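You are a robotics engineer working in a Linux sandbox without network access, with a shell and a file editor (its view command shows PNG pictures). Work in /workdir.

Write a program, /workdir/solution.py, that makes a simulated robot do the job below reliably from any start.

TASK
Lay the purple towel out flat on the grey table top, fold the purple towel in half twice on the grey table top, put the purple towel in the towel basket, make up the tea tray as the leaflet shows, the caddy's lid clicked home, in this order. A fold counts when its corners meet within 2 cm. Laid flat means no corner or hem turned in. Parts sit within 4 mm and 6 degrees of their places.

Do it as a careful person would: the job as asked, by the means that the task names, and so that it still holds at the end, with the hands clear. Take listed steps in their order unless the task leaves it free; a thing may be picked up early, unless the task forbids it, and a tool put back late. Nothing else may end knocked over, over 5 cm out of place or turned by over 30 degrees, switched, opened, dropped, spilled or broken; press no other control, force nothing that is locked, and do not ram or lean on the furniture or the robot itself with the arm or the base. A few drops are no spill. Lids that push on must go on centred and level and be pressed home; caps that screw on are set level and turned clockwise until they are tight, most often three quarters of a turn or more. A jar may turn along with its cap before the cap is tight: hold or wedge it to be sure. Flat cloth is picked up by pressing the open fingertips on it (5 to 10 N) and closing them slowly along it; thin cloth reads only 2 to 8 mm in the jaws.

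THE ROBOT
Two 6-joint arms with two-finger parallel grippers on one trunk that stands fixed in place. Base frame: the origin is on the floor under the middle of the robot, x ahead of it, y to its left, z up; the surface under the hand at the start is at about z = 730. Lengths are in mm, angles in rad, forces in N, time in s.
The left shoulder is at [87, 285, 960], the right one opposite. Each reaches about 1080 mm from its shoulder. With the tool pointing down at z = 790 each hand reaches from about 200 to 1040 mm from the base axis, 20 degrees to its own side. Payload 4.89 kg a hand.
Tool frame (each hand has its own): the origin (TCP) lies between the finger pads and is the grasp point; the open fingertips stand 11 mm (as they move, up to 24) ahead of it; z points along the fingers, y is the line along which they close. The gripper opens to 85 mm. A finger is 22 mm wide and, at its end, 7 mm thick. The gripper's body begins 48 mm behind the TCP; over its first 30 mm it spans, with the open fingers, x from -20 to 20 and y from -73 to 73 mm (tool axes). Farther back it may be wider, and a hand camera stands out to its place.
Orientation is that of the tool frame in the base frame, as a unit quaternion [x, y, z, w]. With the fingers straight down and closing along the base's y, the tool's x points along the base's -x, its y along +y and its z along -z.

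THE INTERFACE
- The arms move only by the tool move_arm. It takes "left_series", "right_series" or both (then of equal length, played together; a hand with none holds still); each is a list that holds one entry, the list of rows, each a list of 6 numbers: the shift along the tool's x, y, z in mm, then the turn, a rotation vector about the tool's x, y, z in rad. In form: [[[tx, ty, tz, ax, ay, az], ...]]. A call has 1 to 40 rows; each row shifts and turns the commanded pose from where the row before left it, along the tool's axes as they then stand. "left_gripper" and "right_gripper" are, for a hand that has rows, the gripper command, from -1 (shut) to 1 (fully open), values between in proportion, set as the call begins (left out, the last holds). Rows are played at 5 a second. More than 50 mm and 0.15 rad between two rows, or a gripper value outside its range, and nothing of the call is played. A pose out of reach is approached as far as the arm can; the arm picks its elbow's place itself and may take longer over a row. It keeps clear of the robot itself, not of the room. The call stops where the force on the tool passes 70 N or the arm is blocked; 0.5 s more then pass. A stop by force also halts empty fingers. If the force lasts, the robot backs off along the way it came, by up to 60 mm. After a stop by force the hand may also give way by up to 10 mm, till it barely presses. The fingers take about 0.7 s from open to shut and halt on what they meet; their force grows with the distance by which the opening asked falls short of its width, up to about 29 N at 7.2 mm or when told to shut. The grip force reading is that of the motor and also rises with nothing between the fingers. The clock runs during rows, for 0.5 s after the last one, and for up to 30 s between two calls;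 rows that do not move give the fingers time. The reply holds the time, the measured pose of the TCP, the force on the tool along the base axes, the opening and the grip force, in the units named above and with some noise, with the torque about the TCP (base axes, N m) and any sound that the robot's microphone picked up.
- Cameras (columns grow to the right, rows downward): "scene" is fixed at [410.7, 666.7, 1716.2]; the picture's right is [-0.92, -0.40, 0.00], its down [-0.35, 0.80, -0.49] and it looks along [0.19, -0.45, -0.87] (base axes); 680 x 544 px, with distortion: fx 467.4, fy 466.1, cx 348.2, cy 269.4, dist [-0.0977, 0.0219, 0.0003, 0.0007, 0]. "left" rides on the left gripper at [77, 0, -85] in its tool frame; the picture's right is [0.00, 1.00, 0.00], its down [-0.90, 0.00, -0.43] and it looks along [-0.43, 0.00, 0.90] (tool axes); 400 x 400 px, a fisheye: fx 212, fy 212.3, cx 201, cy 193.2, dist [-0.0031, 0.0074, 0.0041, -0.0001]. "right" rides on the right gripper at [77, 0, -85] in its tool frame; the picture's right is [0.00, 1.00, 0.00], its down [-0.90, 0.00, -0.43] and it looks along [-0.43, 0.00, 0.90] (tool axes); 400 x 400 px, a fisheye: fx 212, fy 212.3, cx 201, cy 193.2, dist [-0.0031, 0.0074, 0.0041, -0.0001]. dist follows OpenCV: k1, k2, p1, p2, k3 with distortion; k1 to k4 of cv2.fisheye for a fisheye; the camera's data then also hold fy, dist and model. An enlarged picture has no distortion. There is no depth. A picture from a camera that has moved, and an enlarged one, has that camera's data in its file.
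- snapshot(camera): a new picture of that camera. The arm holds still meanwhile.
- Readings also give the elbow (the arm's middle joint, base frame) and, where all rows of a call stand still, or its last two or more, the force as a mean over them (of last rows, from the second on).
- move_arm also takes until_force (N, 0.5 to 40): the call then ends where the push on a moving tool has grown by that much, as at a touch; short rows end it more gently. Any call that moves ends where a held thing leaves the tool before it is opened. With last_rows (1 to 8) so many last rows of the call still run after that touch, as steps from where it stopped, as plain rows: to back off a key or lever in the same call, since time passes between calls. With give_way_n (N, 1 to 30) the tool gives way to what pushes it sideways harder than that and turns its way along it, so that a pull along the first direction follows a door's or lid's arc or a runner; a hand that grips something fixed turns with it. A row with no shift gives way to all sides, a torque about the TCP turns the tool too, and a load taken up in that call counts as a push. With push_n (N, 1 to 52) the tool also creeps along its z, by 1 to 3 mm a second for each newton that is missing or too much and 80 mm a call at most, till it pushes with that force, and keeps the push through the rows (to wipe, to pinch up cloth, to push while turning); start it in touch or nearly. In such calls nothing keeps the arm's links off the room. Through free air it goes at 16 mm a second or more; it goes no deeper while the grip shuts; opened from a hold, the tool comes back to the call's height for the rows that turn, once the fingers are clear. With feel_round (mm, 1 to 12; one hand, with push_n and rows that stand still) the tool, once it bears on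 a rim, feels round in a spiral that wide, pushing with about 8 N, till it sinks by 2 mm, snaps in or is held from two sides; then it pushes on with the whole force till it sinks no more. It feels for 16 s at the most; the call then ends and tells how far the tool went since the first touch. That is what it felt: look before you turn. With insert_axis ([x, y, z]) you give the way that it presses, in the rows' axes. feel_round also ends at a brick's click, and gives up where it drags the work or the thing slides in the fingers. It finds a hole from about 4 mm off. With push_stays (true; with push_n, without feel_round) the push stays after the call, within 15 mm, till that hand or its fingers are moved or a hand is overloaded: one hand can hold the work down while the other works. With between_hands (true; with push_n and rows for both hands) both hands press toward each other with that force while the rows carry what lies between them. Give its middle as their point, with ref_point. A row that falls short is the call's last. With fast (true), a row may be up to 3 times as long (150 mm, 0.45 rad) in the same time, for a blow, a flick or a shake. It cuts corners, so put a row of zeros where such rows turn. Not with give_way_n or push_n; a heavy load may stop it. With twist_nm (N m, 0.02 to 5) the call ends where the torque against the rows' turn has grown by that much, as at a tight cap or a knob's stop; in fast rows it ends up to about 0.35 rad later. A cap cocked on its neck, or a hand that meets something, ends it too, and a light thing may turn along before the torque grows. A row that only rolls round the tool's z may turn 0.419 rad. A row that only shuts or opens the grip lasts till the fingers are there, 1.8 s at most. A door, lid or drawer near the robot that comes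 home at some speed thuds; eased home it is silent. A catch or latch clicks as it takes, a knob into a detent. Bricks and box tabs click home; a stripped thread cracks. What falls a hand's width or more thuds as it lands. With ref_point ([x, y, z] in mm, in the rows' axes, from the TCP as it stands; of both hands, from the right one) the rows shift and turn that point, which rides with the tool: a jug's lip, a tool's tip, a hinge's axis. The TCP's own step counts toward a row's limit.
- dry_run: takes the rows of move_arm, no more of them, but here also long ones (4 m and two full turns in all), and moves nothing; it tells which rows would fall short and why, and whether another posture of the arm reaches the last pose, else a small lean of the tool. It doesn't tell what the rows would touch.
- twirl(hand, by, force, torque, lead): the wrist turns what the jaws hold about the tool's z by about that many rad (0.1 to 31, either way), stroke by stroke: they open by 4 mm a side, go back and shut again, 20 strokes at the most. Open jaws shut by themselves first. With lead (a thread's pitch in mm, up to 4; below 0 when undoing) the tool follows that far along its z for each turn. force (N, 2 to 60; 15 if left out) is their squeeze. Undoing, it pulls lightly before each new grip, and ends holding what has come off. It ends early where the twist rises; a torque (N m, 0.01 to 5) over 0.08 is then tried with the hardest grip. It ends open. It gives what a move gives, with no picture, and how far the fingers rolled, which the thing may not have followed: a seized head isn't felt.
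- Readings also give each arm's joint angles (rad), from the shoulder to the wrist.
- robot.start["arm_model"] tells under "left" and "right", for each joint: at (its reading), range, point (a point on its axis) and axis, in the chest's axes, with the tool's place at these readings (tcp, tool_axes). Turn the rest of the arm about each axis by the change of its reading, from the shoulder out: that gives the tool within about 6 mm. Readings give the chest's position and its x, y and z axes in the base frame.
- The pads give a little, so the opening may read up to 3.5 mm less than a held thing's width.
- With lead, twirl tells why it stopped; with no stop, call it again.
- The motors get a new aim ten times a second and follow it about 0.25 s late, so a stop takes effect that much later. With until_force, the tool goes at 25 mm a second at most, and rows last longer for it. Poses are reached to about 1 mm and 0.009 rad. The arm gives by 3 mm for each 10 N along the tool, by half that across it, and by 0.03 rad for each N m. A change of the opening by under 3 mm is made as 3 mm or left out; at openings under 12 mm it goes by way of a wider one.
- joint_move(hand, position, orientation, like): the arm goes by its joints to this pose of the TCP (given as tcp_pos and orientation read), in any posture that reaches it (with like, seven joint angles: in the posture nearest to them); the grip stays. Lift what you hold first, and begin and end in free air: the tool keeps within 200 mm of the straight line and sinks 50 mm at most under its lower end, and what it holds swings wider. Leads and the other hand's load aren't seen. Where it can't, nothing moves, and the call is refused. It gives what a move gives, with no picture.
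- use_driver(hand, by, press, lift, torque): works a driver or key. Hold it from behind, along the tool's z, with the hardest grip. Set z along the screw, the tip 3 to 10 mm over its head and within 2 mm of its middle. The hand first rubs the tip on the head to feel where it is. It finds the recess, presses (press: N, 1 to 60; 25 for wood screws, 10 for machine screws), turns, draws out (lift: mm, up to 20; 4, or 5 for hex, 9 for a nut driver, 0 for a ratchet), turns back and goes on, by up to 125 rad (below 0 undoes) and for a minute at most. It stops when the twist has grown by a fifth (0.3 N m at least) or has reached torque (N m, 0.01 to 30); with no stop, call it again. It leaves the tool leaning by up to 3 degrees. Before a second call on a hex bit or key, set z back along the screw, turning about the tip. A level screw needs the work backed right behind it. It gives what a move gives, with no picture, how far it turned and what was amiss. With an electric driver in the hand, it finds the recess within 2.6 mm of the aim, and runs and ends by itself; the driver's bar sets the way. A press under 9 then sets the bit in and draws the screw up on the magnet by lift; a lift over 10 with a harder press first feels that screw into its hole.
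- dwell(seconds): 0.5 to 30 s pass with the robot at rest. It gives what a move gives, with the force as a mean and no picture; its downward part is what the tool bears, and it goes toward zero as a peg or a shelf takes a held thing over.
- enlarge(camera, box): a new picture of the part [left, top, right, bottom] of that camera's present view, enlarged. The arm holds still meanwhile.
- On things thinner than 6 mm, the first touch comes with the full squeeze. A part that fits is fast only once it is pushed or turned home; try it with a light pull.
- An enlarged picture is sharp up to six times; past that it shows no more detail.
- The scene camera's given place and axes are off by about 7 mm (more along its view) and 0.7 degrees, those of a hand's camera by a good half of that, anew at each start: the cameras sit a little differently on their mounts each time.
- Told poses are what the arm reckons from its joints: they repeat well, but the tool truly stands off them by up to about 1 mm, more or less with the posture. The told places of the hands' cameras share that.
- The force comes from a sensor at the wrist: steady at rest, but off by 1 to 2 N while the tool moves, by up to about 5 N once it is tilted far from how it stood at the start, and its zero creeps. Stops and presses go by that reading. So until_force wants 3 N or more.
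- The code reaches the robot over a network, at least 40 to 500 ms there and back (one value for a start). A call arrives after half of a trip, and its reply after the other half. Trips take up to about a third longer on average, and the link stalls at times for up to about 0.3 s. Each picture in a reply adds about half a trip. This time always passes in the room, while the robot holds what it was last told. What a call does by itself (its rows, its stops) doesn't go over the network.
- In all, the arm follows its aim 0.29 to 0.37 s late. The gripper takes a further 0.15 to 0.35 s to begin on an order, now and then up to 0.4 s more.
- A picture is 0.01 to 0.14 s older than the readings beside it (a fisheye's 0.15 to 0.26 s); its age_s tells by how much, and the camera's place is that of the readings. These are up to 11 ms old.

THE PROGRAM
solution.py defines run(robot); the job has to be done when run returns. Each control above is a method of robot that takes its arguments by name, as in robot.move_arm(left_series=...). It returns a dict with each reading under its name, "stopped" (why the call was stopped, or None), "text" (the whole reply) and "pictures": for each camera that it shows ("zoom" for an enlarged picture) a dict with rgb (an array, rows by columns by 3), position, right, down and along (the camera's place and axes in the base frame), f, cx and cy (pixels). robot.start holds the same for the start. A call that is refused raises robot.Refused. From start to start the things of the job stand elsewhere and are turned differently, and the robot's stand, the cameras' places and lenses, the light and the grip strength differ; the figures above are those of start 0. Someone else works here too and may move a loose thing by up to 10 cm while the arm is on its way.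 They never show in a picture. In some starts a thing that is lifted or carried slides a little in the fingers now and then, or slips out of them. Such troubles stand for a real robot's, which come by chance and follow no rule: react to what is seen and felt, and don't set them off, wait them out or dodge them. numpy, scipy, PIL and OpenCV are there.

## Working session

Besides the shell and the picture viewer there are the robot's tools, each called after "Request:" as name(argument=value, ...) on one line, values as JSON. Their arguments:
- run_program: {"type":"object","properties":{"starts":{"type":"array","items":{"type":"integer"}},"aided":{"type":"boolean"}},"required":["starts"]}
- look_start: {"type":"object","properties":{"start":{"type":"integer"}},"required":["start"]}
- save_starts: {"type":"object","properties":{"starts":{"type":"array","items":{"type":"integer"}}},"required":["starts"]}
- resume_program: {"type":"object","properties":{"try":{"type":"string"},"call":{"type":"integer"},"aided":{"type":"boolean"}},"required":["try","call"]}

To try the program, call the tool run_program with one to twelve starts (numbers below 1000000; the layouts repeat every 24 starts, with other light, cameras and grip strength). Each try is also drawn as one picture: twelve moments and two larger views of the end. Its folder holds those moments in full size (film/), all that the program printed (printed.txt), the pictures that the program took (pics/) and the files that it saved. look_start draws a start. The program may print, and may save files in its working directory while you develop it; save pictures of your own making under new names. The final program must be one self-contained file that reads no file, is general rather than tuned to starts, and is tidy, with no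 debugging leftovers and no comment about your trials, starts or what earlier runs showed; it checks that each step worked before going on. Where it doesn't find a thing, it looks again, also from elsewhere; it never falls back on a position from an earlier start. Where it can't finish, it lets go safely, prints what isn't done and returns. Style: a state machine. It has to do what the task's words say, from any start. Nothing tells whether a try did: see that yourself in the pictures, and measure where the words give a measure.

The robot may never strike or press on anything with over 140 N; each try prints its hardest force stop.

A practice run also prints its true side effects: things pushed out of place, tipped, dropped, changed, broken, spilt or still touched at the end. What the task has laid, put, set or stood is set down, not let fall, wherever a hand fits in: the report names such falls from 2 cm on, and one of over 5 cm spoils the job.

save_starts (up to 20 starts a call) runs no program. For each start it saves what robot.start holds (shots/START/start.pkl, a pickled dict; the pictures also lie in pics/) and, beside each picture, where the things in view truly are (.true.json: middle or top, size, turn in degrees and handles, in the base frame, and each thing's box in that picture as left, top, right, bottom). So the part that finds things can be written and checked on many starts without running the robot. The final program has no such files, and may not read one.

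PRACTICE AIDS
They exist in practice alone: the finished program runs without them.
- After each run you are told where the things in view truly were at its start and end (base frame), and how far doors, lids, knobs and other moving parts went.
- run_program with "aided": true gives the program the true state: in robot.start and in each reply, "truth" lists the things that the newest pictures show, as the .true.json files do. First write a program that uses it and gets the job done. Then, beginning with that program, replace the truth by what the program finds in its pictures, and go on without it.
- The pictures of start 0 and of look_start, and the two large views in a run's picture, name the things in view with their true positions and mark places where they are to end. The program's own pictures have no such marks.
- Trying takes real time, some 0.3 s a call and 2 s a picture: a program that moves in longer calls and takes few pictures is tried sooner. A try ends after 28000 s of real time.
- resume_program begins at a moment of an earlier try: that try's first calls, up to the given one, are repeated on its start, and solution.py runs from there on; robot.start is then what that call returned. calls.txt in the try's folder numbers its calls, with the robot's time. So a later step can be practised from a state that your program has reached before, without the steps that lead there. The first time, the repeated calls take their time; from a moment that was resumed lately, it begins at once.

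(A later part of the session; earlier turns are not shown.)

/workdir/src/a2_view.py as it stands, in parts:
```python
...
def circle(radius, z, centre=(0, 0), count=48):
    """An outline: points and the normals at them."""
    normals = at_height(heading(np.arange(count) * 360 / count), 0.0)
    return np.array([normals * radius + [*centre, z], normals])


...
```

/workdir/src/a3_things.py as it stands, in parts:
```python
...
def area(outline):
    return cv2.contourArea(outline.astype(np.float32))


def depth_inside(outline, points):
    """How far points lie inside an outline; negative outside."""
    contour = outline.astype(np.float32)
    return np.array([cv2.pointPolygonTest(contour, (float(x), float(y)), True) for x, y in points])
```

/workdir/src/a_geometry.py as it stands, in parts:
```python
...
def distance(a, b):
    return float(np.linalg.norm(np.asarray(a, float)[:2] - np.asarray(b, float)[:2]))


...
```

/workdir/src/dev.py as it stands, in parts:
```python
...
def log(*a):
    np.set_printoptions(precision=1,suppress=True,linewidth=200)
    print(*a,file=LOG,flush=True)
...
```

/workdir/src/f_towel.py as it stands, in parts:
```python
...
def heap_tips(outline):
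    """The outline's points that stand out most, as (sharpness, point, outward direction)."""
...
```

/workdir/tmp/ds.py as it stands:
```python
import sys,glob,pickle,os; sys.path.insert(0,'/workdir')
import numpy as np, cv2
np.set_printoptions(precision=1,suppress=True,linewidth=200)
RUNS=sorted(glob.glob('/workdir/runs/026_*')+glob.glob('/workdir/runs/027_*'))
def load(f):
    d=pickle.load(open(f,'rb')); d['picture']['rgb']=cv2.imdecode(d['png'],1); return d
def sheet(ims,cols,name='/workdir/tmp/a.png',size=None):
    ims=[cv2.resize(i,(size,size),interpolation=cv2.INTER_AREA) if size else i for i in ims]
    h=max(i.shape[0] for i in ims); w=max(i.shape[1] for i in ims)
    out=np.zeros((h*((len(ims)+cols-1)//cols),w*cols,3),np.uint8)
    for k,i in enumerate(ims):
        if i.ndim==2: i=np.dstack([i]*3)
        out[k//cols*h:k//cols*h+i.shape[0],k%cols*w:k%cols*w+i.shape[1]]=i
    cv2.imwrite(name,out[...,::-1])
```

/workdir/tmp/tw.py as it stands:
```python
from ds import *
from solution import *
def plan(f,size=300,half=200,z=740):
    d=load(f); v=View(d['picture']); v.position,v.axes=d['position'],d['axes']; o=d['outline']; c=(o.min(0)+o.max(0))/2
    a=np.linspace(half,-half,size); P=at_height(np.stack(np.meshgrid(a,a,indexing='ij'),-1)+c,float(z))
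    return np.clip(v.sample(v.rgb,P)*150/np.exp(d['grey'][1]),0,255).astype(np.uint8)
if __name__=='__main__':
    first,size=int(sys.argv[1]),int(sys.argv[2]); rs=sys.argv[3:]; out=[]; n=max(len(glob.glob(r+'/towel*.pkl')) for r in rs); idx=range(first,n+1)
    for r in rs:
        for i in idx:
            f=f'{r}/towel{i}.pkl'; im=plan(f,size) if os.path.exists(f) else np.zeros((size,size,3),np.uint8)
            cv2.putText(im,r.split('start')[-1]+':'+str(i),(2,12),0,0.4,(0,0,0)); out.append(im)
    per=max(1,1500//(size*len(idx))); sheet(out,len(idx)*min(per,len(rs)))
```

```bash
cd /workdir; cat > tmp/tl.sh <<'E'
for d in "$@"; do echo "--- $d"; grep -v "^   #" /workdir/runs/$d/log.txt | grep -E "TOWEL|pinched|tightened|TROUBLE|=== (stroke|stow|rec)|SKIP|UNDO|UNEXP" | sed -e 's/np.float64//g; s/, 73[0-9]\]/]/g' | cut -c1-150; done
E
bash tmp/tl.sh 065_start17{2,5,6,7,8,9}; cd tmp; python3 tw.py 2 150 ../runs/065_start17{2,5,6,7,8,9}
```

```text
--- 065_start172
  * TROUBLE make_room stopped in row 40 (left hand): the held thing left the tool; the commanded pose is now the measured one 
=== recover call 106 real 210
TOWEL folds 0 BAD spread 274 [[628, 75], [678, -32], [704, -94], [837, 146]] 0.31 786.0
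  * pinched [(4.5, 37.4), (6.5, 13.7)]
TOWEL folds 0 ok spread 442 [[535, 136], [547, -181], [857, -167], [847, 130]] 0.99 744.0
TOWEL folds 1 ok spread 325 [[534, 134], [551, -181], [541, -168, 741], [547, 144, 749]] 0.52 749.0
UNDO
  * pinched [(6.5, 9.3), (4.0, 37.1)]
TOWEL folds 0 BAD spread 374 [[597, 135], [617, -183], [811, -134, 740], [808, 139, 746]] 0.76 776.0
  * pinched [(7.5, 35.1), (5.5, 25.1)]
TOWEL folds 0 BAD spread 395 [[593, 140], [611, -179], [814, -147], [833, 148, 773]] 0.83 773.0
  * pinched [(6.5, 25.6)]
TOWEL folds 0 BAD spread 400 [[600, 46], [492, -20, 678], [609, -155], [892, -36, 747]] 0.49 761.0
  * tightened [(4.8, 6.2)] [(4.8, 6.9)]
  * tightened [(4.8, 6.9)] [(4.8, 6.8)]
  * pinched [(4.0, 5.5), (4.0, 37.0)]
TOWEL folds 0 BAD spread 320 [[837, 150, 745], [587, -10], [851, -170], [807, -68]] 0.45 768.0
  * pinched [(7.5, 29.3), (4.5, 36.3)]
TOWEL folds 0 BAD spread 316 [[848, 152, 744], [594, 5, 740], [845, -164, 770], [819, -2]] 0.41 779.0
SKIP towel
--- 065_start175
TOWEL folds 0 BAD spread 267 [[630, 29], [676, -78], [692, -132], [847, 85]] 0.35 792.0
  * pinched [(4.8, 20.1), (4.4, 33.9)]
TOWEL folds 0 BAD spread 446 [[554, 115], [562, -202], [855, -165], [870, 120]] 0.99 748.0
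  * pinched [(4.4, 34.0), (4.4, 34.0)]
TOWEL folds 0 ok spread 440 [[555, 106], [570, -211], [875, -196], [867, 114]] 0.99 742.0
TOWEL folds 1 ok spread 327 [[555, 104], [584, -213], [580, -201, 742], [564, 113, 749]] 0.51 750.0
TOWEL folds 2 ok spread 17 [[552, 95], [555, 90, 761], [550, 97, 747], [560, 106]] 0.26 761.0
UNDO
  * pinched [(8.5, 33.8)]
TOWEL folds 0 BAD spread 262 [[585, -8, 742], [846, 12], [835, -4], [792, -20, 742]] 0.32 781.0
  * tightened [(6.1, 7.7)] [(4.1, 33.3)]
  * pinched [(4.1, 33.5)]
TOWEL folds 0 BAD spread 385 [[882, -33, 749], [585, -97], [500, -83, 657], [594, 63]] 0.43 762.0
  * pinched [(5.1, 33.5)]
TOWEL folds 0 BAD spread 360 [[843, -53], [573, -109], [486, -100, 667], [576, -63]] 0.35 758.0
  * pinched [(8.5, 20.9)]
TOWEL folds 0 BAD spread 376 [[862, -20], [615, -125], [495, -101, 664], [582, -72]] 0.34 769.0
SKIP towel
--- 065_start176
TOWEL folds 0 BAD spread 273 [[638, 66], [683, -39], [708, -102], [851, 130]] 0.34 788.0
  * pinched [(4.8, 26.8), (4.3, 26.9)]
TOWEL folds 0 ok spread 437 [[563, 118], [551, -199], [859, -203], [874, 95]] 0.99 747.0
  * pinched [(4.8, 27.3), (4.8, 26.8)]
TOWEL folds 0 BAD spread 441 [[566, 107], [573, -209], [857, -187], [881, 107]] 1.0 747.0
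  * pinched [(5.2, 16.5), (4.3, 26.8)]
TOWEL folds 0 ok spread 445 [[569, 93], [580, -224], [895, -201], [880, 104]] 1.0 743.0
  * tightened [(7.1, 7.2)] [(4.8, 27.0)]
TOWEL folds 1 ok spread 325 [[576, 95], [582, -223], [581, -211, 745], [589, 102, 749]] 0.52 749.0
TOWEL folds 2 ok spread 22 [[574, 88], [575, 77, 763], [573, 92, 746], [584, 97]] 0.26 763.0
TOWEL folds 2 ok spread 22 [[615, -119], [625, -126, 762], [612, -118, 746], [615, -106]] 0.27 762.0
=== stow call 198 real 558
TOWEL folds 2 ok spread 21 [[726, -436], [731, -442, 761], [718, -435, 747], [718, -426]] 0.26 765.0
--- 065_start177
TOWEL folds 0 BAD spread 273 [[588, 166], [633, 61], [658, -2], [801, 230]] 0.34 788.0
  * pinched [(4.4, 38.4), (4.7, 37.6)]
TOWEL folds 0 ok spread 440 [[511, 248], [498, -70], [807, -78], [823, 226]] 1.0 742.0
TOWEL folds 1 ok spread 324 [[516, 248], [498, -69], [490, -56, 746], [520, 254, 746]] 0.52 748.0
UNDO
  * pinched [(4.4, 37.8), (6.8, 19.0)]
TOWEL folds 0 BAD spread 298 [[580, 153], [792, -57], [773, -40, 750], [767, 232]] 0.44 774.0
  * pinched [(10.4, 32.4), (6.5, 30.3)]
TOWEL folds 0 BAD spread 312 [[610, 102], [851, -79, 746], [715, -11], [759, 219]] 0.41 769.0
  * pinched [(3.6, 37.9)]
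TOWEL folds 0 BAD spread 388 [[543, 76], [822, 66, 747], [558, -39], [440, 133, 664]] 0.43 757.0
  * pinched [(7.3, 32.6)]
TOWEL folds 0 BAD spread 396 [[600, 232], [837, 66, 753], [588, 222], [447, -1, 670]] 0.47 762.0
  * pinched [(3.1, 37.7), (6.5, 26.1)]
TOWEL folds 0 BAD spread 418 [[656, -11], [808, -72, 746], [809, 228], [495, 205]] 0.77 759.0
SKIP towel
--- 065_start178
TOWEL folds 0 BAD spread 274 [[597, 112], [659, 17], [686, -35], [796, 216]] 0.34 791.0
  * tightened [(0.0, 1.1)] [(0.0, 36.6)]
  * pinched [(4.9, 29.9), (0.0, 36.7)]
TOWEL folds 0 BAD spread 284 [[597, 110], [653, 16], [705, -42], [811, 222]] 0.39 788.0
  * pinched [(4.3, 44.5), (4.1, 44.6)]
TOWEL folds 0 ok spread 441 [[565, 185], [566, -131], [874, -123], [876, 183]] 0.99 740.0
  * tightened [(6.5, 6.2)] [(4.3, 44.5)]
TOWEL folds 1 ok spread 323 [[569, 187], [566, -130], [570, -121], [576, 193, 743]] 0.53 748.0
TOWEL folds 2 ok spread 21 [[567, 177], [562, 169, 758], [565, 179, 747], [575, 185]] 0.26 760.0
UNDO
  * pinched [(9.2, 41.2)]
TOWEL folds 0 BAD spread 288 [[581, 95, 741], [863, 86, 758], [869, 85, 745], [835, 84]] 0.36 778.0
  * pinched [(3.5, 44.7)]
TOWEL folds 0 BAD spread 383 [[874, 38, 750], [593, -6], [498, -34, 647], [592, 161]] 0.45 751.0
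  * pinched [(4.1, 44.9)]
TOWEL folds 0 BAD spread 382 [[868, 54], [588, -16], [493, -20, 662], [594, 126]] 0.44 761.0
  * pinched [(5.9, 14.1)]
TOWEL folds 0 BAD spread 397 [[875, 46], [584, -5], [485, -27, 667], [610, 148]] 0.45 760.0
  * pinched [(6.5, 22.7)]
TOWEL folds 0 BAD spread 392 [[878, 74, 754], [584, 89], [491, 12, 663], [597, 131]] 0.38 766.0
SKIP towel
--- 065_start179
TOWEL folds 0 BAD spread 261 [[583, 157], [628, 45], [638, -5], [813, 189, 740]] 0.3 787.0
  * pinched [(4.8, 27.1), (4.1, 27.0)]
TOWEL folds 0 ok spread 443 [[504, 214], [496, -102], [811, -102], [813, 208]] 1.0 742.0
  * pinched [(4.8, 26.1), (4.8, 27.1)]
TOWEL folds 0 BAD spread 440 [[510, 218], [510, -99], [797, -72], [824, 209]] 1.0 746.0
  * pinched [(4.8, 27.3), (4.8, 26.3)]
TOWEL folds 0 ok spread 443 [[514, 197], [530, -120], [841, -89], [821, 214]] 0.99 743.0
TOWEL folds 1 ok spread 322 [[513, 196], [530, -120], [529, -109, 742], [522, 202, 748]] 0.52 749.0
TOWEL folds 2 ok spread 21 [[512, 192], [504, 184, 757], [506, 193, 740], [519, 198]] 0.27 761.0
TOWEL folds 2 ok spread 22 [[560, -7], [562, -19, 757], [555, -10, 740], [561, 3]] 0.27 760.0
=== stow call 208 real 537
  * TROUBLE stow stopped in row 4 (right hand): the held thing left the tool; the commanded pose is now the measured one 
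=== recover call 215 real 553
TOWEL folds 2 ok spread 23 [[563, -6], [563, -19, 757], [556, -10, 742], [562, 4]] 0.28 760.0
=== stow call 246 real 610
  * TROUBLE stow stopped in row 4 (right hand): the held thing left the tool; the commanded pose is now the measured one 
=== recover call 253 real 624
TOWEL folds 2 ok spread 23 [[564, -5], [563, -18, 757], [557, -9, 742], [563, 5]] 0.28 760.0
=== stow call 284 real 682
TOWEL folds 2 ok spread 27 [[763, -318], [759, -337, 757], [752, -324, 745], [755, -310]] 0.27 764.0
```

View /workdir/tmp/a.png

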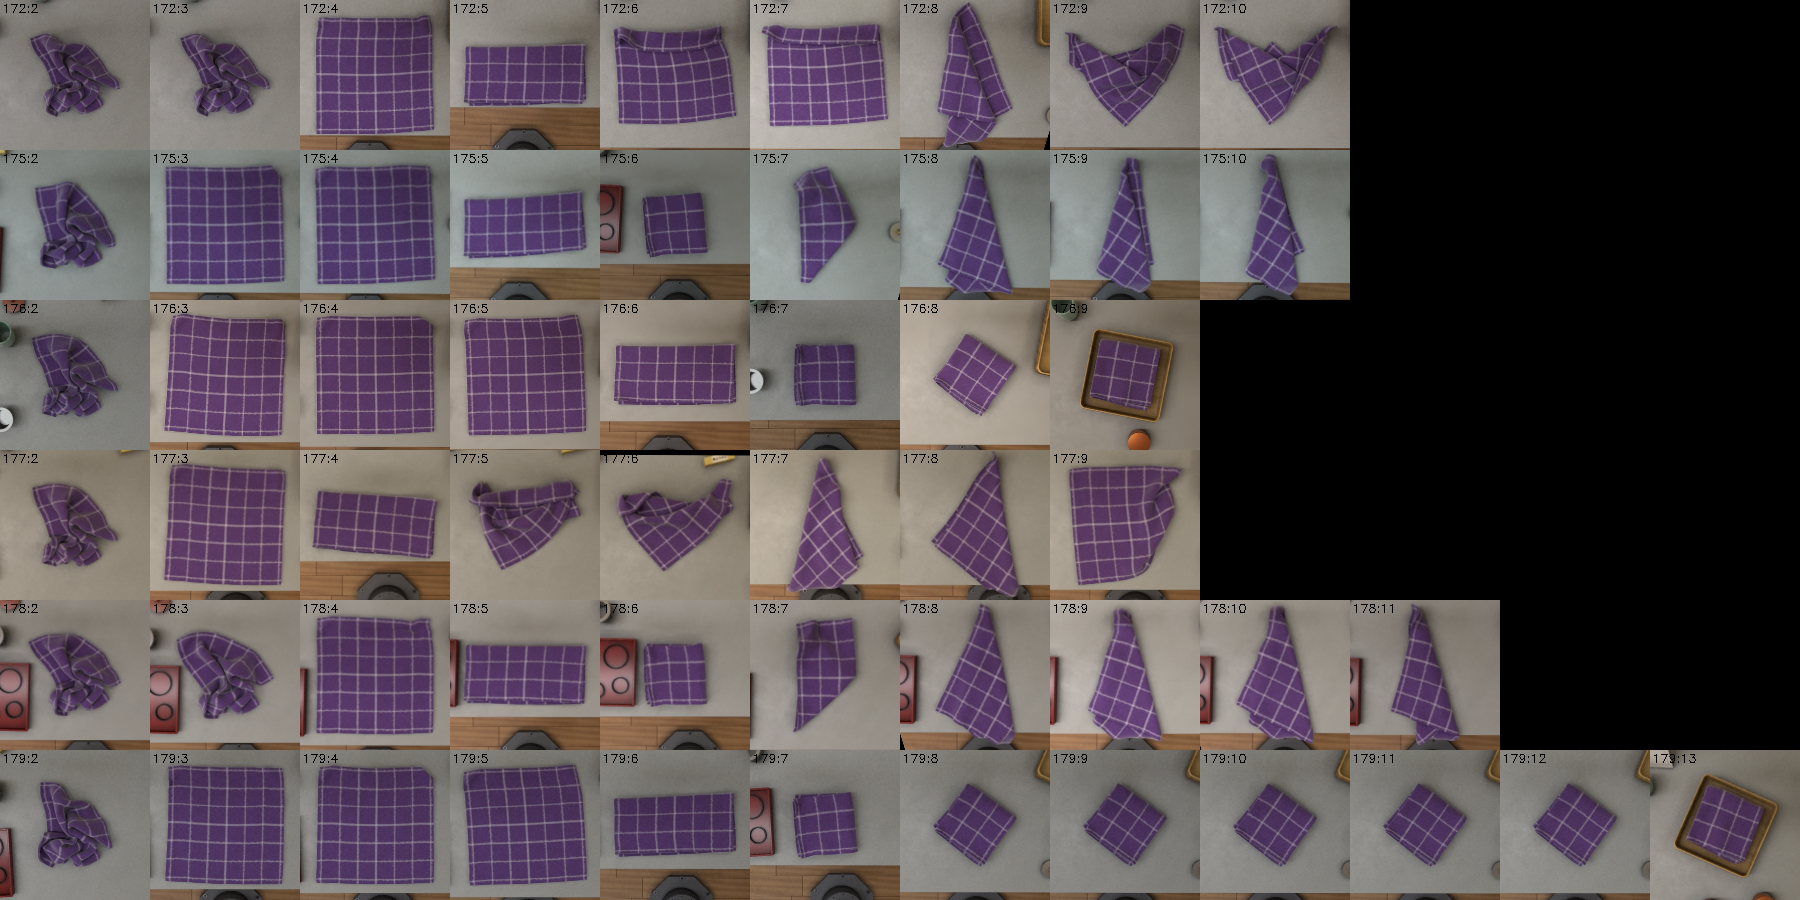

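```bash
cd /workdir/tmp; cat > cones.py <<'E'
from tw import *
import re
out=[]
for r,i in [(172,8),(175,7),(175,8),(175,9),(175,10),(177,7),(177,8),(178,7),(178,8),(178,9),(178,10),(178,11)]:
    d=f'../runs/065_start{r}'; o=load(f'{d}/towel{i}.pkl')['outline']
    L=[np.array(eval(re.search(r'\[\[.*\]\]',l).group())) for l in open(d+'/log.txt') if l.startswith('TOWEL')]
    tips=heap_tips(o); far=max(tips,key=lambda t:t[1][0])[1]
    k=min(L,key=lambda k:-depth_inside(o,k[:,:2][k[:,2]>725]).min()*3+np.linalg.norm(k[:,:2]-far,axis=1).min())
    print(r,i,'area %.2f'%(area(o)/316**2),'len',np.ptp(o[:,0]).round(),[(round(float(s),2),int(distance(p,far)),int(p[1]-far[1]),'c%d:%d'%(np.linalg.norm(k[:,:2]-p,axis=1).argmin(),np.linalg.norm(k[:,:2]-p,axis=1).min())) for s,p,_ in tips])
    im=plan(f'{d}/towel{i}.pkl',250); c=(o.min(0)+o.max(0))/2
    for s,p,_ in tips: cv2.circle(im,(int(125-(p[1]-c[1])*.625),int(125-(p[0]-c[0])*.625)),4,(255,255,0),1)
    for p in k: cv2.circle(im,(int(125-(p[1]-c[1])*.625),int(125-(p[0]-c[0])*.625)),2,(0,255,0),-1)
    out.append(im)
sheet(out,6)
E
python3 cones.py; sed -n '/=== stow call 208/,/=== recover/p' ../runs/065_start179/log.txt | cut -c1-170;  sed -n '/=== stow call 284/,/TOWEL/p' ../runs/065_start179/log.txt | cut -c1-170 | head -16
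```

```text
172 8 area 0.47 len 392.0 [(0.54, 392, 66, 'c1:53'), (0.49, 0, 0, 'c3:3'), (0.41, 307, -120, 'c2:2'), (0.34, 305, 82, 'c0:2'), (0.2, 377, -33, 'c1:54'), (0.17, 47, 36, 'c3:47')]
175 7 area 0.32 len 315.0 [(0.51, 319, 69, 'c0:3'), (0.36, 99, 88, 'c1:4'), (0.36, 0, 0, 'c2:96'), (0.22, 169, -78, 'c3:145'), (0.17, 58, 57, 'c1:49'), (0.11, 292, 27, 'c0:48')]
175 8 area 0.41 len 375.0 [(0.59, 0, 0, 'c0:8'), (0.55, 387, -97, 'c2:55'), (0.39, 308, 102, 'c3:2'), (0.29, 345, 82, 'c3:47'), (0.27, 47, -24, 'c0:46'), (0.2, 375, 34, 'c2:79')]
175 9 area 0.34 len 366.0 [(0.49, 0, 0, 'c0:21'), (0.34, 318, 88, 'c3:107'), (0.33, 366, -39, 'c2:19'), (0.2, 295, -66, 'c1:3'), (0.18, 45, 22, 'c0:35'), (0.14, 46, -27, 'c0:26')]
175 10 area 0.32 len 381.0 [(0.57, 0, 0, 'c0:24'), (0.42, 46, 33, 'c0:22'), (0.39, 384, -48, 'c2:13'), (0.37, 276, -85, 'c1:1'), (0.34, 327, 72, 'c3:107'), (0.16, 49, -13, 'c0:47')]
177 7 area 0.40 len 364.0 [(0.57, 0, 0, 'c1:5'), (0.53, 373, 93, 'c3:38'), (0.33, 286, -108, 'c2:1'), (0.22, 357, -37, 'c0:85'), (0.19, 321, -90, 'c2:46'), (0.13, 49, 21, 'c1:48')]
177 8 area 0.46 len 394.0 [(0.73, 0, 0, 'c1:4'), (0.45, 397, -60, 'c3:5'), (0.43, 293, 166, 'c0:1'), (0.19, 45, -16, 'c1:41'), (0.13, 369, 22, 'c3:91'), (0.12, 60, 33, 'c1:55')]
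178 7 area 0.36 len 310.0 [(0.71, 346, 153, 'c0:3'), (0.47, 0, 0, 'c2:147'), (0.44, 146, 145, 'c2:4'), (0.2, 152, -15, 'c3:186'), (0.15, 304, 115, 'c0:48')]
178 8 area 0.43 len 380.0 [(0.59, 0, 0, 'c0:2'), (0.43, 309, 120, 'c3:3'), (0.37, 383, -79, 'c2:8'), (0.2, 357, 18, 'c2:92'), (0.19, 50, -31, 'c0:48'), (0.14, 45, 13, 'c0:43')]
178 9 area 0.41 len 358.0 [(0.55, 375, -124, 'c2:52'), (0.49, 0, 0, 'c0:2'), (0.32, 45, -43, 'c0:43'), (0.28, 272, 69, 'c3:8'), (0.25, 311, 52, 'c3:39'), (0.2, 348, 1, 'c2:81')]
178 10 area 0.42 len 370.0 [(0.56, 382, -111, 'c2:39'), (0.47, 0, 0, 'c0:2'), (0.38, 272, 93, 'c3:28'), (0.25, 314, 60, 'c3:35'), (0.18, 351, 6, 'c2:83'), (0.13, 45, -37, 'c0:44')]
178 11 area 0.35 len 381.0 [(0.66, 0, 0, 'c0:8'), (0.5, 381, -18, 'c2:43'), (0.43, 384, -121, 'c2:69'), (0.43, 290, 58, 'c3:3'), (0.22, 47, 10, 'c0:39'), (0.19, 54, -34, 'c0:50')]
=== stow call 208 real 537
   #209 505.2 l [372.0, 520.7, 1020.3, -0.1, -0.2, -0.1] F[-0.2, -0.4, 0.0] w84.7 g0.0 j-42   
   #210 509.6 r [900.5, -293.0, 953.4, 0.3, 0.5, -0.2] F[-0.4, 0.3, 0.0] w85.1 g0.1 j-1   
   #211 enlarge {'camera': 'right', 'box': [90, 6, 312, 228]}
   #212 514.5 r [572.4, -9.4, 818.2, -81.6, 0.1, 8.1] F[-0.6, -0.1, 0.2] w76.2 g0.0 j109   
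   #213 516.0 r [572.2, -9.4, 752.3, -81.6, 0.1, 8.3] F[-1.0, -0.4, 3.6] w76.2 g0.6 j109   
   #214 517.8 r [572.6, -9.4, 749.5, -81.6, -0.1, 8.1] F[-3.4, 0.1, 14.0] w78.8 g5.9 j109 {'push_n': 16}  
   #215 520.6 r [581.1, -8.0, 755.6, -81.4, 0.4, 11.2] F[-0.4, 0.1, 6.5] w55.5 g0.9 j109 {'push_n': 16} stopped in row 4 (right hand): the held thing left the tool; the c
  * TROUBLE stow stopped in row 4 (right hand): the held thing left the tool; the commanded pose is now the measured one 
=== recover call 215 real 553
=== stow call 284 real 682
   #285 693.0 l [369.6, 518.4, 1021.2, 0.3, 0.0, 0.2] F[0.5, -0.6, 0.3] w84.7 g0.0 j-42   
   #286 695.6 r [900.0, -294.6, 953.9, -0.0, 0.7, 0.2] F[-0.8, -0.9, 0.2] w85.1 g0.1 j-1   
   #287 enlarge {'camera': 'right', 'box': [90, 6, 312, 228]}
   #288 700.4 r [573.7, -8.5, 818.3, -81.2, 0.2, 8.4] F[-1.2, 0.4, 1.1] w76.2 g0.0 j109   
   #289 701.9 r [574.0, -8.7, 752.9, -81.2, 0.2, 8.4] F[-1.1, 0.0, 2.2] w76.2 g1.1 j109   
   #290 703.6 r [575.0, -8.1, 749.8, -81.2, 0.1, 8.3] F[-3.9, -2.4, 14.1] w78.8 g5.3 j109 {'push_n': 16}  
   #291 706.0 r [583.5, -6.6, 752.9, -81.2, -0.2, 11.2] F[-3.0, -1.7, 11.2] w66.2 g4.6 j109 {'push_n': 16}  
   #292 707.8 r [586.2, -6.0, 758.3, -81.0, 0.2, 15.0] F[-9.4, -3.1, 17.9] w39.2 g4.1 j109 {'push_n': 16}  
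   #293 709.5 r [590.9, -5.4, 758.5, -81.3, -0.1, 23.9] F[-6.0, -2.7, 14.7] w20.4 g3.5 j109 {'push_n': 16}  
   #294 711.9 r [596.3, -4.7, 757.2, -81.3, 0.0, 31.7] F[-2.4, -0.7, 12.1] w10.7 g23.4 j109 {'push_n': 16}  
   #295 716.4 r [641.8, 2.3, 994.6, -81.4, 0.1, 24.9] F[-0.8, 0.8, 0.3] w10.0 g22.2 j108   
   #296 721.0 r [928.0, -262.7, 1002.9, -69.1, -0.3, 24.9] F[-0.3, 0.3, 0.8] w10.0 g22.2 j70   
   #297 726.3 r [788.2, -316.5, 773.0, -69.1, -0.4, 25.0] F[-0.1, 0.7, 2.1] w10.0 g22.0 j65   
   #298 728.4 r [788.1, -316.4, 772.9, -69.1, -0.4, 25.0] F[-0.4, 0.0, 1.7] w30.0 g0.1 j65   
   #299 730.6 r [765.6, -325.6, 881.8, -69.1, -0.4, 25.0] F[-0.3, 0.2, 1.9] w30.0 g0.0 j64   
```

View /workdir/tmp/a.png

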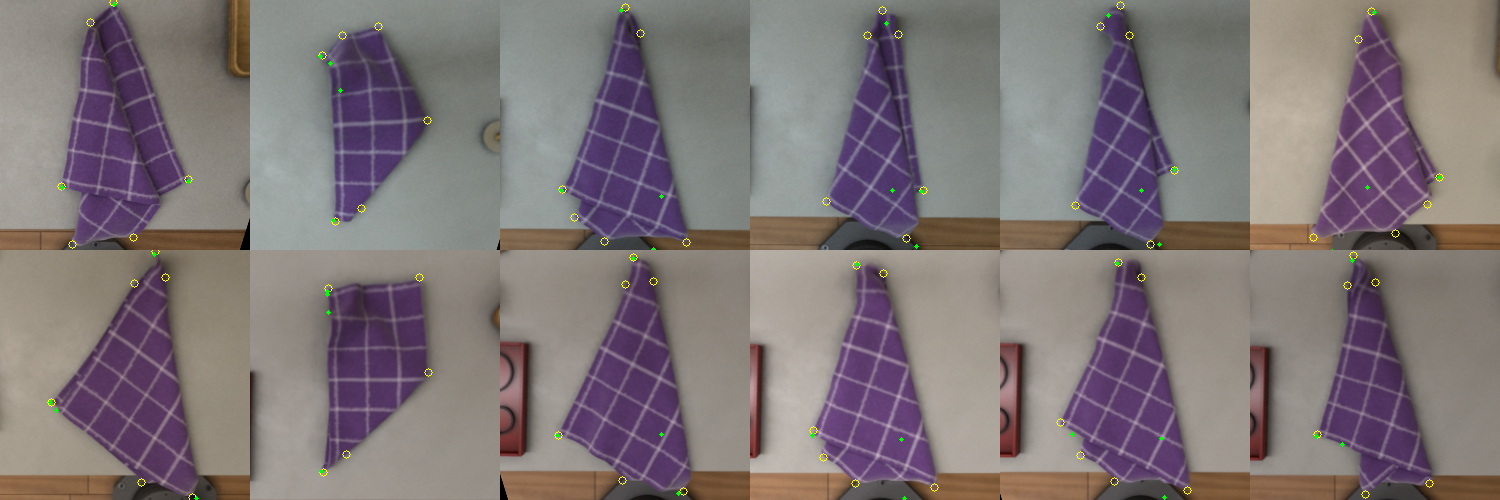

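```bash
cd /workdir; L=runs/065_start172/log.txt; n=$(grep -n "TROUBLE make_room" $L | head -1 | cut -d: -f1); sed -n "$((n-16)),$((n+12))p" $L | cut -c1-260; grep -v "^   #" $L | sed -n '/recover call 106/,/TOWEL/p' | cut -c1-200
```

```text
   #94 230.8 l [590.9, -272.9, 827.1, -40.0, 0.2, -0.2] F[0.0, -0.3, -0.4] w12.8 g36.9 j4   
   #95 235.9 l [590.9, -273.0, 765.0, -40.0, 0.2, -0.2] F[0.7, -0.4, 0.5] w12.8 g37.4 j4 {'until_force': 4} stopped in row 22 (left hand): the force on the tool changed by as much as was asked; the  
  * set down inner lid 0.1
   #96 237.9 l [590.8, -273.0, 765.0, -40.0, 0.2, -0.2] F[0.6, -0.2, 0.4] w23.5 g0.1 j4   
   #97 239.2 l [590.6, -273.3, 795.3, -40.0, 0.2, -0.2] F[0.3, -0.5, 0.2] w23.5 g0.1 j4   
   #98 240.6 l [590.6, -272.6, 885.0, -40.0, 0.2, -0.2] F[-0.3, -0.1, -0.2] w23.5 g0.0 j4   
  * park caddy [ 620.9 -169.8  730.     0. ] left [ 620.9 -169.8  778.4  330.     0.     0. ] [629. 628. 730.  60.]
   #99 244.4 l [620.1, -169.6, 893.7, -30.0, -0.2, -0.1] F[0.3, -0.3, -0.1] w80.5 g0.0 j7   
   #100 enlarge {'camera': 'left', 'box': [141, 110, 261, 230]}
   #101 246.4 l [619.3, -169.1, 833.2, -30.0, -0.2, -0.1] F[0.4, 0.3, 0.4] w80.5 g0.1 j7   
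   #102 enlarge {'camera': 'left', 'box': [123, 115, 279, 271]}
   #103 249.8 l [619.2, -169.0, 778.3, -30.0, -0.2, -0.1] F[0.1, -0.2, 0.4] w80.5 g0.1 j7 {'until_force': 6}  
   #104 252.2 l [619.2, -168.9, 778.5, -30.0, -0.2, -0.1] F[0.1, 0.1, 0.2] w57.2 g36.1 j7   
   #105 253.5 l [619.3, -169.0, 798.6, -30.0, -0.1, -0.0] F[0.6, -0.1, -1.1] w57.2 g36.0 j7   
  * way [20, 20, 23, 46, 60, 71, 72, 73, 73, 73, 73, 73, 73, 66, 55, 32, 35, 35, 35, 35, 35, 24, 20, 20, 20, 20, 24, 35, 35, 35, 35, 24, 20, 20, 26, 49, 60]
   #106 262.7 l [674.0, 655.5, 840.3, 30.3, 0.1, -0.0] F[0.2, -0.4, -0.1] w44.0 g0.0 j-3  stopped in row 40 (left hand): the held thing left the tool; the commanded pose is now the 
  * TROUBLE make_room stopped in row 40 (left hand): the held thing left the tool; the commanded pose is now the measured one 
=== recover call 106 real 210
   #107 271.9 l [625.0, -88.8, 850.6, -24.1, 0.3, 0.1] F[0.4, 0.1, 0.4] w0.0 g29.6 j8   
   #108 274.1 l [619.7, -169.1, 857.3, -29.8, 0.0, 0.4] F[0.2, 0.4, -0.1] w0.0 g30.0 j7   
   #109 275.2 l [619.7, -169.3, 856.4, -29.8, 0.0, 0.4] F[-0.1, 0.3, 0.2] w0.0 g30.0 j7   
   #110 276.2 l [619.5, -169.0, 837.3, -29.8, 0.0, 0.4] F[0.5, 0.1, 0.5] w0.0 g30.0 j7   
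   #111 282.1 l [619.8, -168.9, 767.1, -29.8, 0.0, 0.4] F[0.4, 0.0, 0.1] w0.0 g30.1 j7 {'until_force': 4}  
   #112 283.9 l [619.8, -168.9, 767.1, -29.8, 0.0, 0.4] F[0.3, 0.1, 0.1] w12.0 g0.0 j7   
   #113 286.4 l [619.5, -169.0, 908.6, -29.8, 0.0, 0.4] F[0.0, -0.1, 0.3] w12.0 g0.1 j7   
=== survey call 113 real 223
   #114 291.5 l [728.2, 548.1, 1058.2, -0.1, -5.0, 0.1] F[0.3, 0.1, 0.2] w85.2 g0.0 j-21   
   #115 enlarge {'camera': 'left', 'box': [97, 14, 303, 220]}
   #116 294.4 l [926.1, 511.7, 1075.0, 0.1, 7.1, 2.9] F[-0.1, 0.1, 0.0] w85.2 g0.1 j-15   
=== recover call 106 real 210
=== survey call 113 real 223
  * leaflet 0.64 [1042.3   41.9  730.    -3. ]
  * trays [np.float64(0.59), np.float64(0.45)] baskets [np.float32(0.54), np.float32(0.36), np.float32(0.3), np.float32(0.26)]
  * missing []
=== make_room call 134 real 262
  * zone [721. -12.] 0.0
TOWEL folds 0 BAD spread 274 [[628, 75, 738], [678, -32, 733], [704, -94, 738], [837, 146, 739]] 0.31 786.0
```

```bash
cd /workdir; L=runs/065_start172/log.txt; grep -v "^   #" $L | sed -n '1,/recover call 106/p' | cut -c1-200; cd tmp; python3 - <<'E'
from ds import *
import glob
for f in sorted(glob.glob('../runs/065_start172/state*.pkl'),key=lambda f:int(f.split('state')[-1][:-4]))[:3]:
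    d=pickle.load(open(f,'rb'))[0]; print(f,d['tray'],[(k,p[:3].round().tolist()) for k,p,_ in d['parts']])
E
```

```text
=== survey call 0 real 0
  * leaflet 0.63 [1042.3   41.9  730.    -3. ]
  * trays [np.float64(0.63), np.float64(0.48)] baskets [np.float32(0.54), np.float32(0.37), np.float32(0.31), np.float32(0.27)]
  * missing []
=== make_room call 51 real 126
  * zone [721. -12.] 0.0
  * park cup [748.  156.2 730.    0. ] left [748.  156.2 784.9 315.    0.    0. ] [829. 368. 730.  50.]
  * way [20, 24, 35, 35, 35, 35, 35, 35, 35, 35, 35, 35, 35, 26, 26, 48, 60]
  * set down cup 0.4
  * park sweet [ 931.1 -116.6  730.  -109. ] left [ 928.2 -106.4  763.4  -74.    45.     0. ] [ 789.  568.  730. -109.]
  * way [20, 20, 20, 31, 40, 51, 62, 73, 73, 73, 73, 73, 73, 73, 65, 56, 35, 35, 35, 35, 35, 35, 35, 35, 35, 35, 35, 35, 35, 35, 35, 35, 47, 60]
  * set down sweet 1.6
  * park inner lid [ 703.6 -169.5  730.     0. ] left [ 703.6 -169.5  762.7  330.     0.     0. ] [ 589. -272.  730.  350.]
  * way [69, 79, 79, 79, 69, 47, 50, 60]
  * set down inner lid 0.1
  * park caddy [ 620.9 -169.8  730.     0. ] left [ 620.9 -169.8  778.4  330.     0.     0. ] [629. 628. 730.  60.]
  * way [20, 20, 23, 46, 60, 71, 72, 73, 73, 73, 73, 73, 73, 66, 55, 32, 35, 35, 35, 35, 35, 24, 20, 20, 20, 20, 24, 35, 35, 35, 35, 24, 20, 20, 26, 49, 60]
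  * TROUBLE make_room stopped in row 40 (left hand): the held thing left the tool; the commanded pose is now the measured one 
=== recover call 106 real 210
../runs/065_start172/state51.pkl [664.2 363.  730.  -99.2] [('caddy', [621.0, -170.0, 730.0]), ('sweet', [931.0, -117.0, 730.0]), ('inner lid', [704.0, -169.0, 730.0]), ('outer lid', [656.0, -343.0, 730.0]), ('cup', [748.0, 156.0, 730.0]), ('cup', [955.0, 116.0, 730.0]), ('teapot', [900.0, 494.0, 730.0]), ('teapot lid', [978.0, 251.0, 730.0]), ('strainer', [859.0, 265.0, 730.0])]
../runs/065_start172/state106.pkl [664.2 363.  730.  -99.2] [('caddy', [620.0, -169.0, 730.0]), ('sweet', [789.0, 568.0, 730.0]), ('inner lid', [589.0, -272.0, 730.0]), ('outer lid', [656.0, -343.0, 730.0]), ('cup', [829.0, 368.0, 730.0]), ('cup', [955.0, 116.0, 730.0]), ('teapot', [900.0, 494.0, 730.0]), ('teapot lid', [978.0, 251.0, 730.0]), ('strainer', [859.0, 265.0, 730.0])]
../runs/065_start172/state113.pkl [664.2 363.  730.  -99.2] [('caddy', [620.0, -169.0, 730.0]), ('sweet', [789.0, 568.0, 730.0]), ('inner lid', [589.0, -272.0, 730.0]), ('outer lid', [656.0, -343.0, 730.0]), ('cup', [829.0, 368.0, 730.0]), ('cup', [955.0, 116.0, 730.0]), ('teapot', [900.0, 494.0, 730.0]), ('teapot lid', [978.0, 251.0, 730.0]), ('strainer', [859.0, 265.0, 730.0])]
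```

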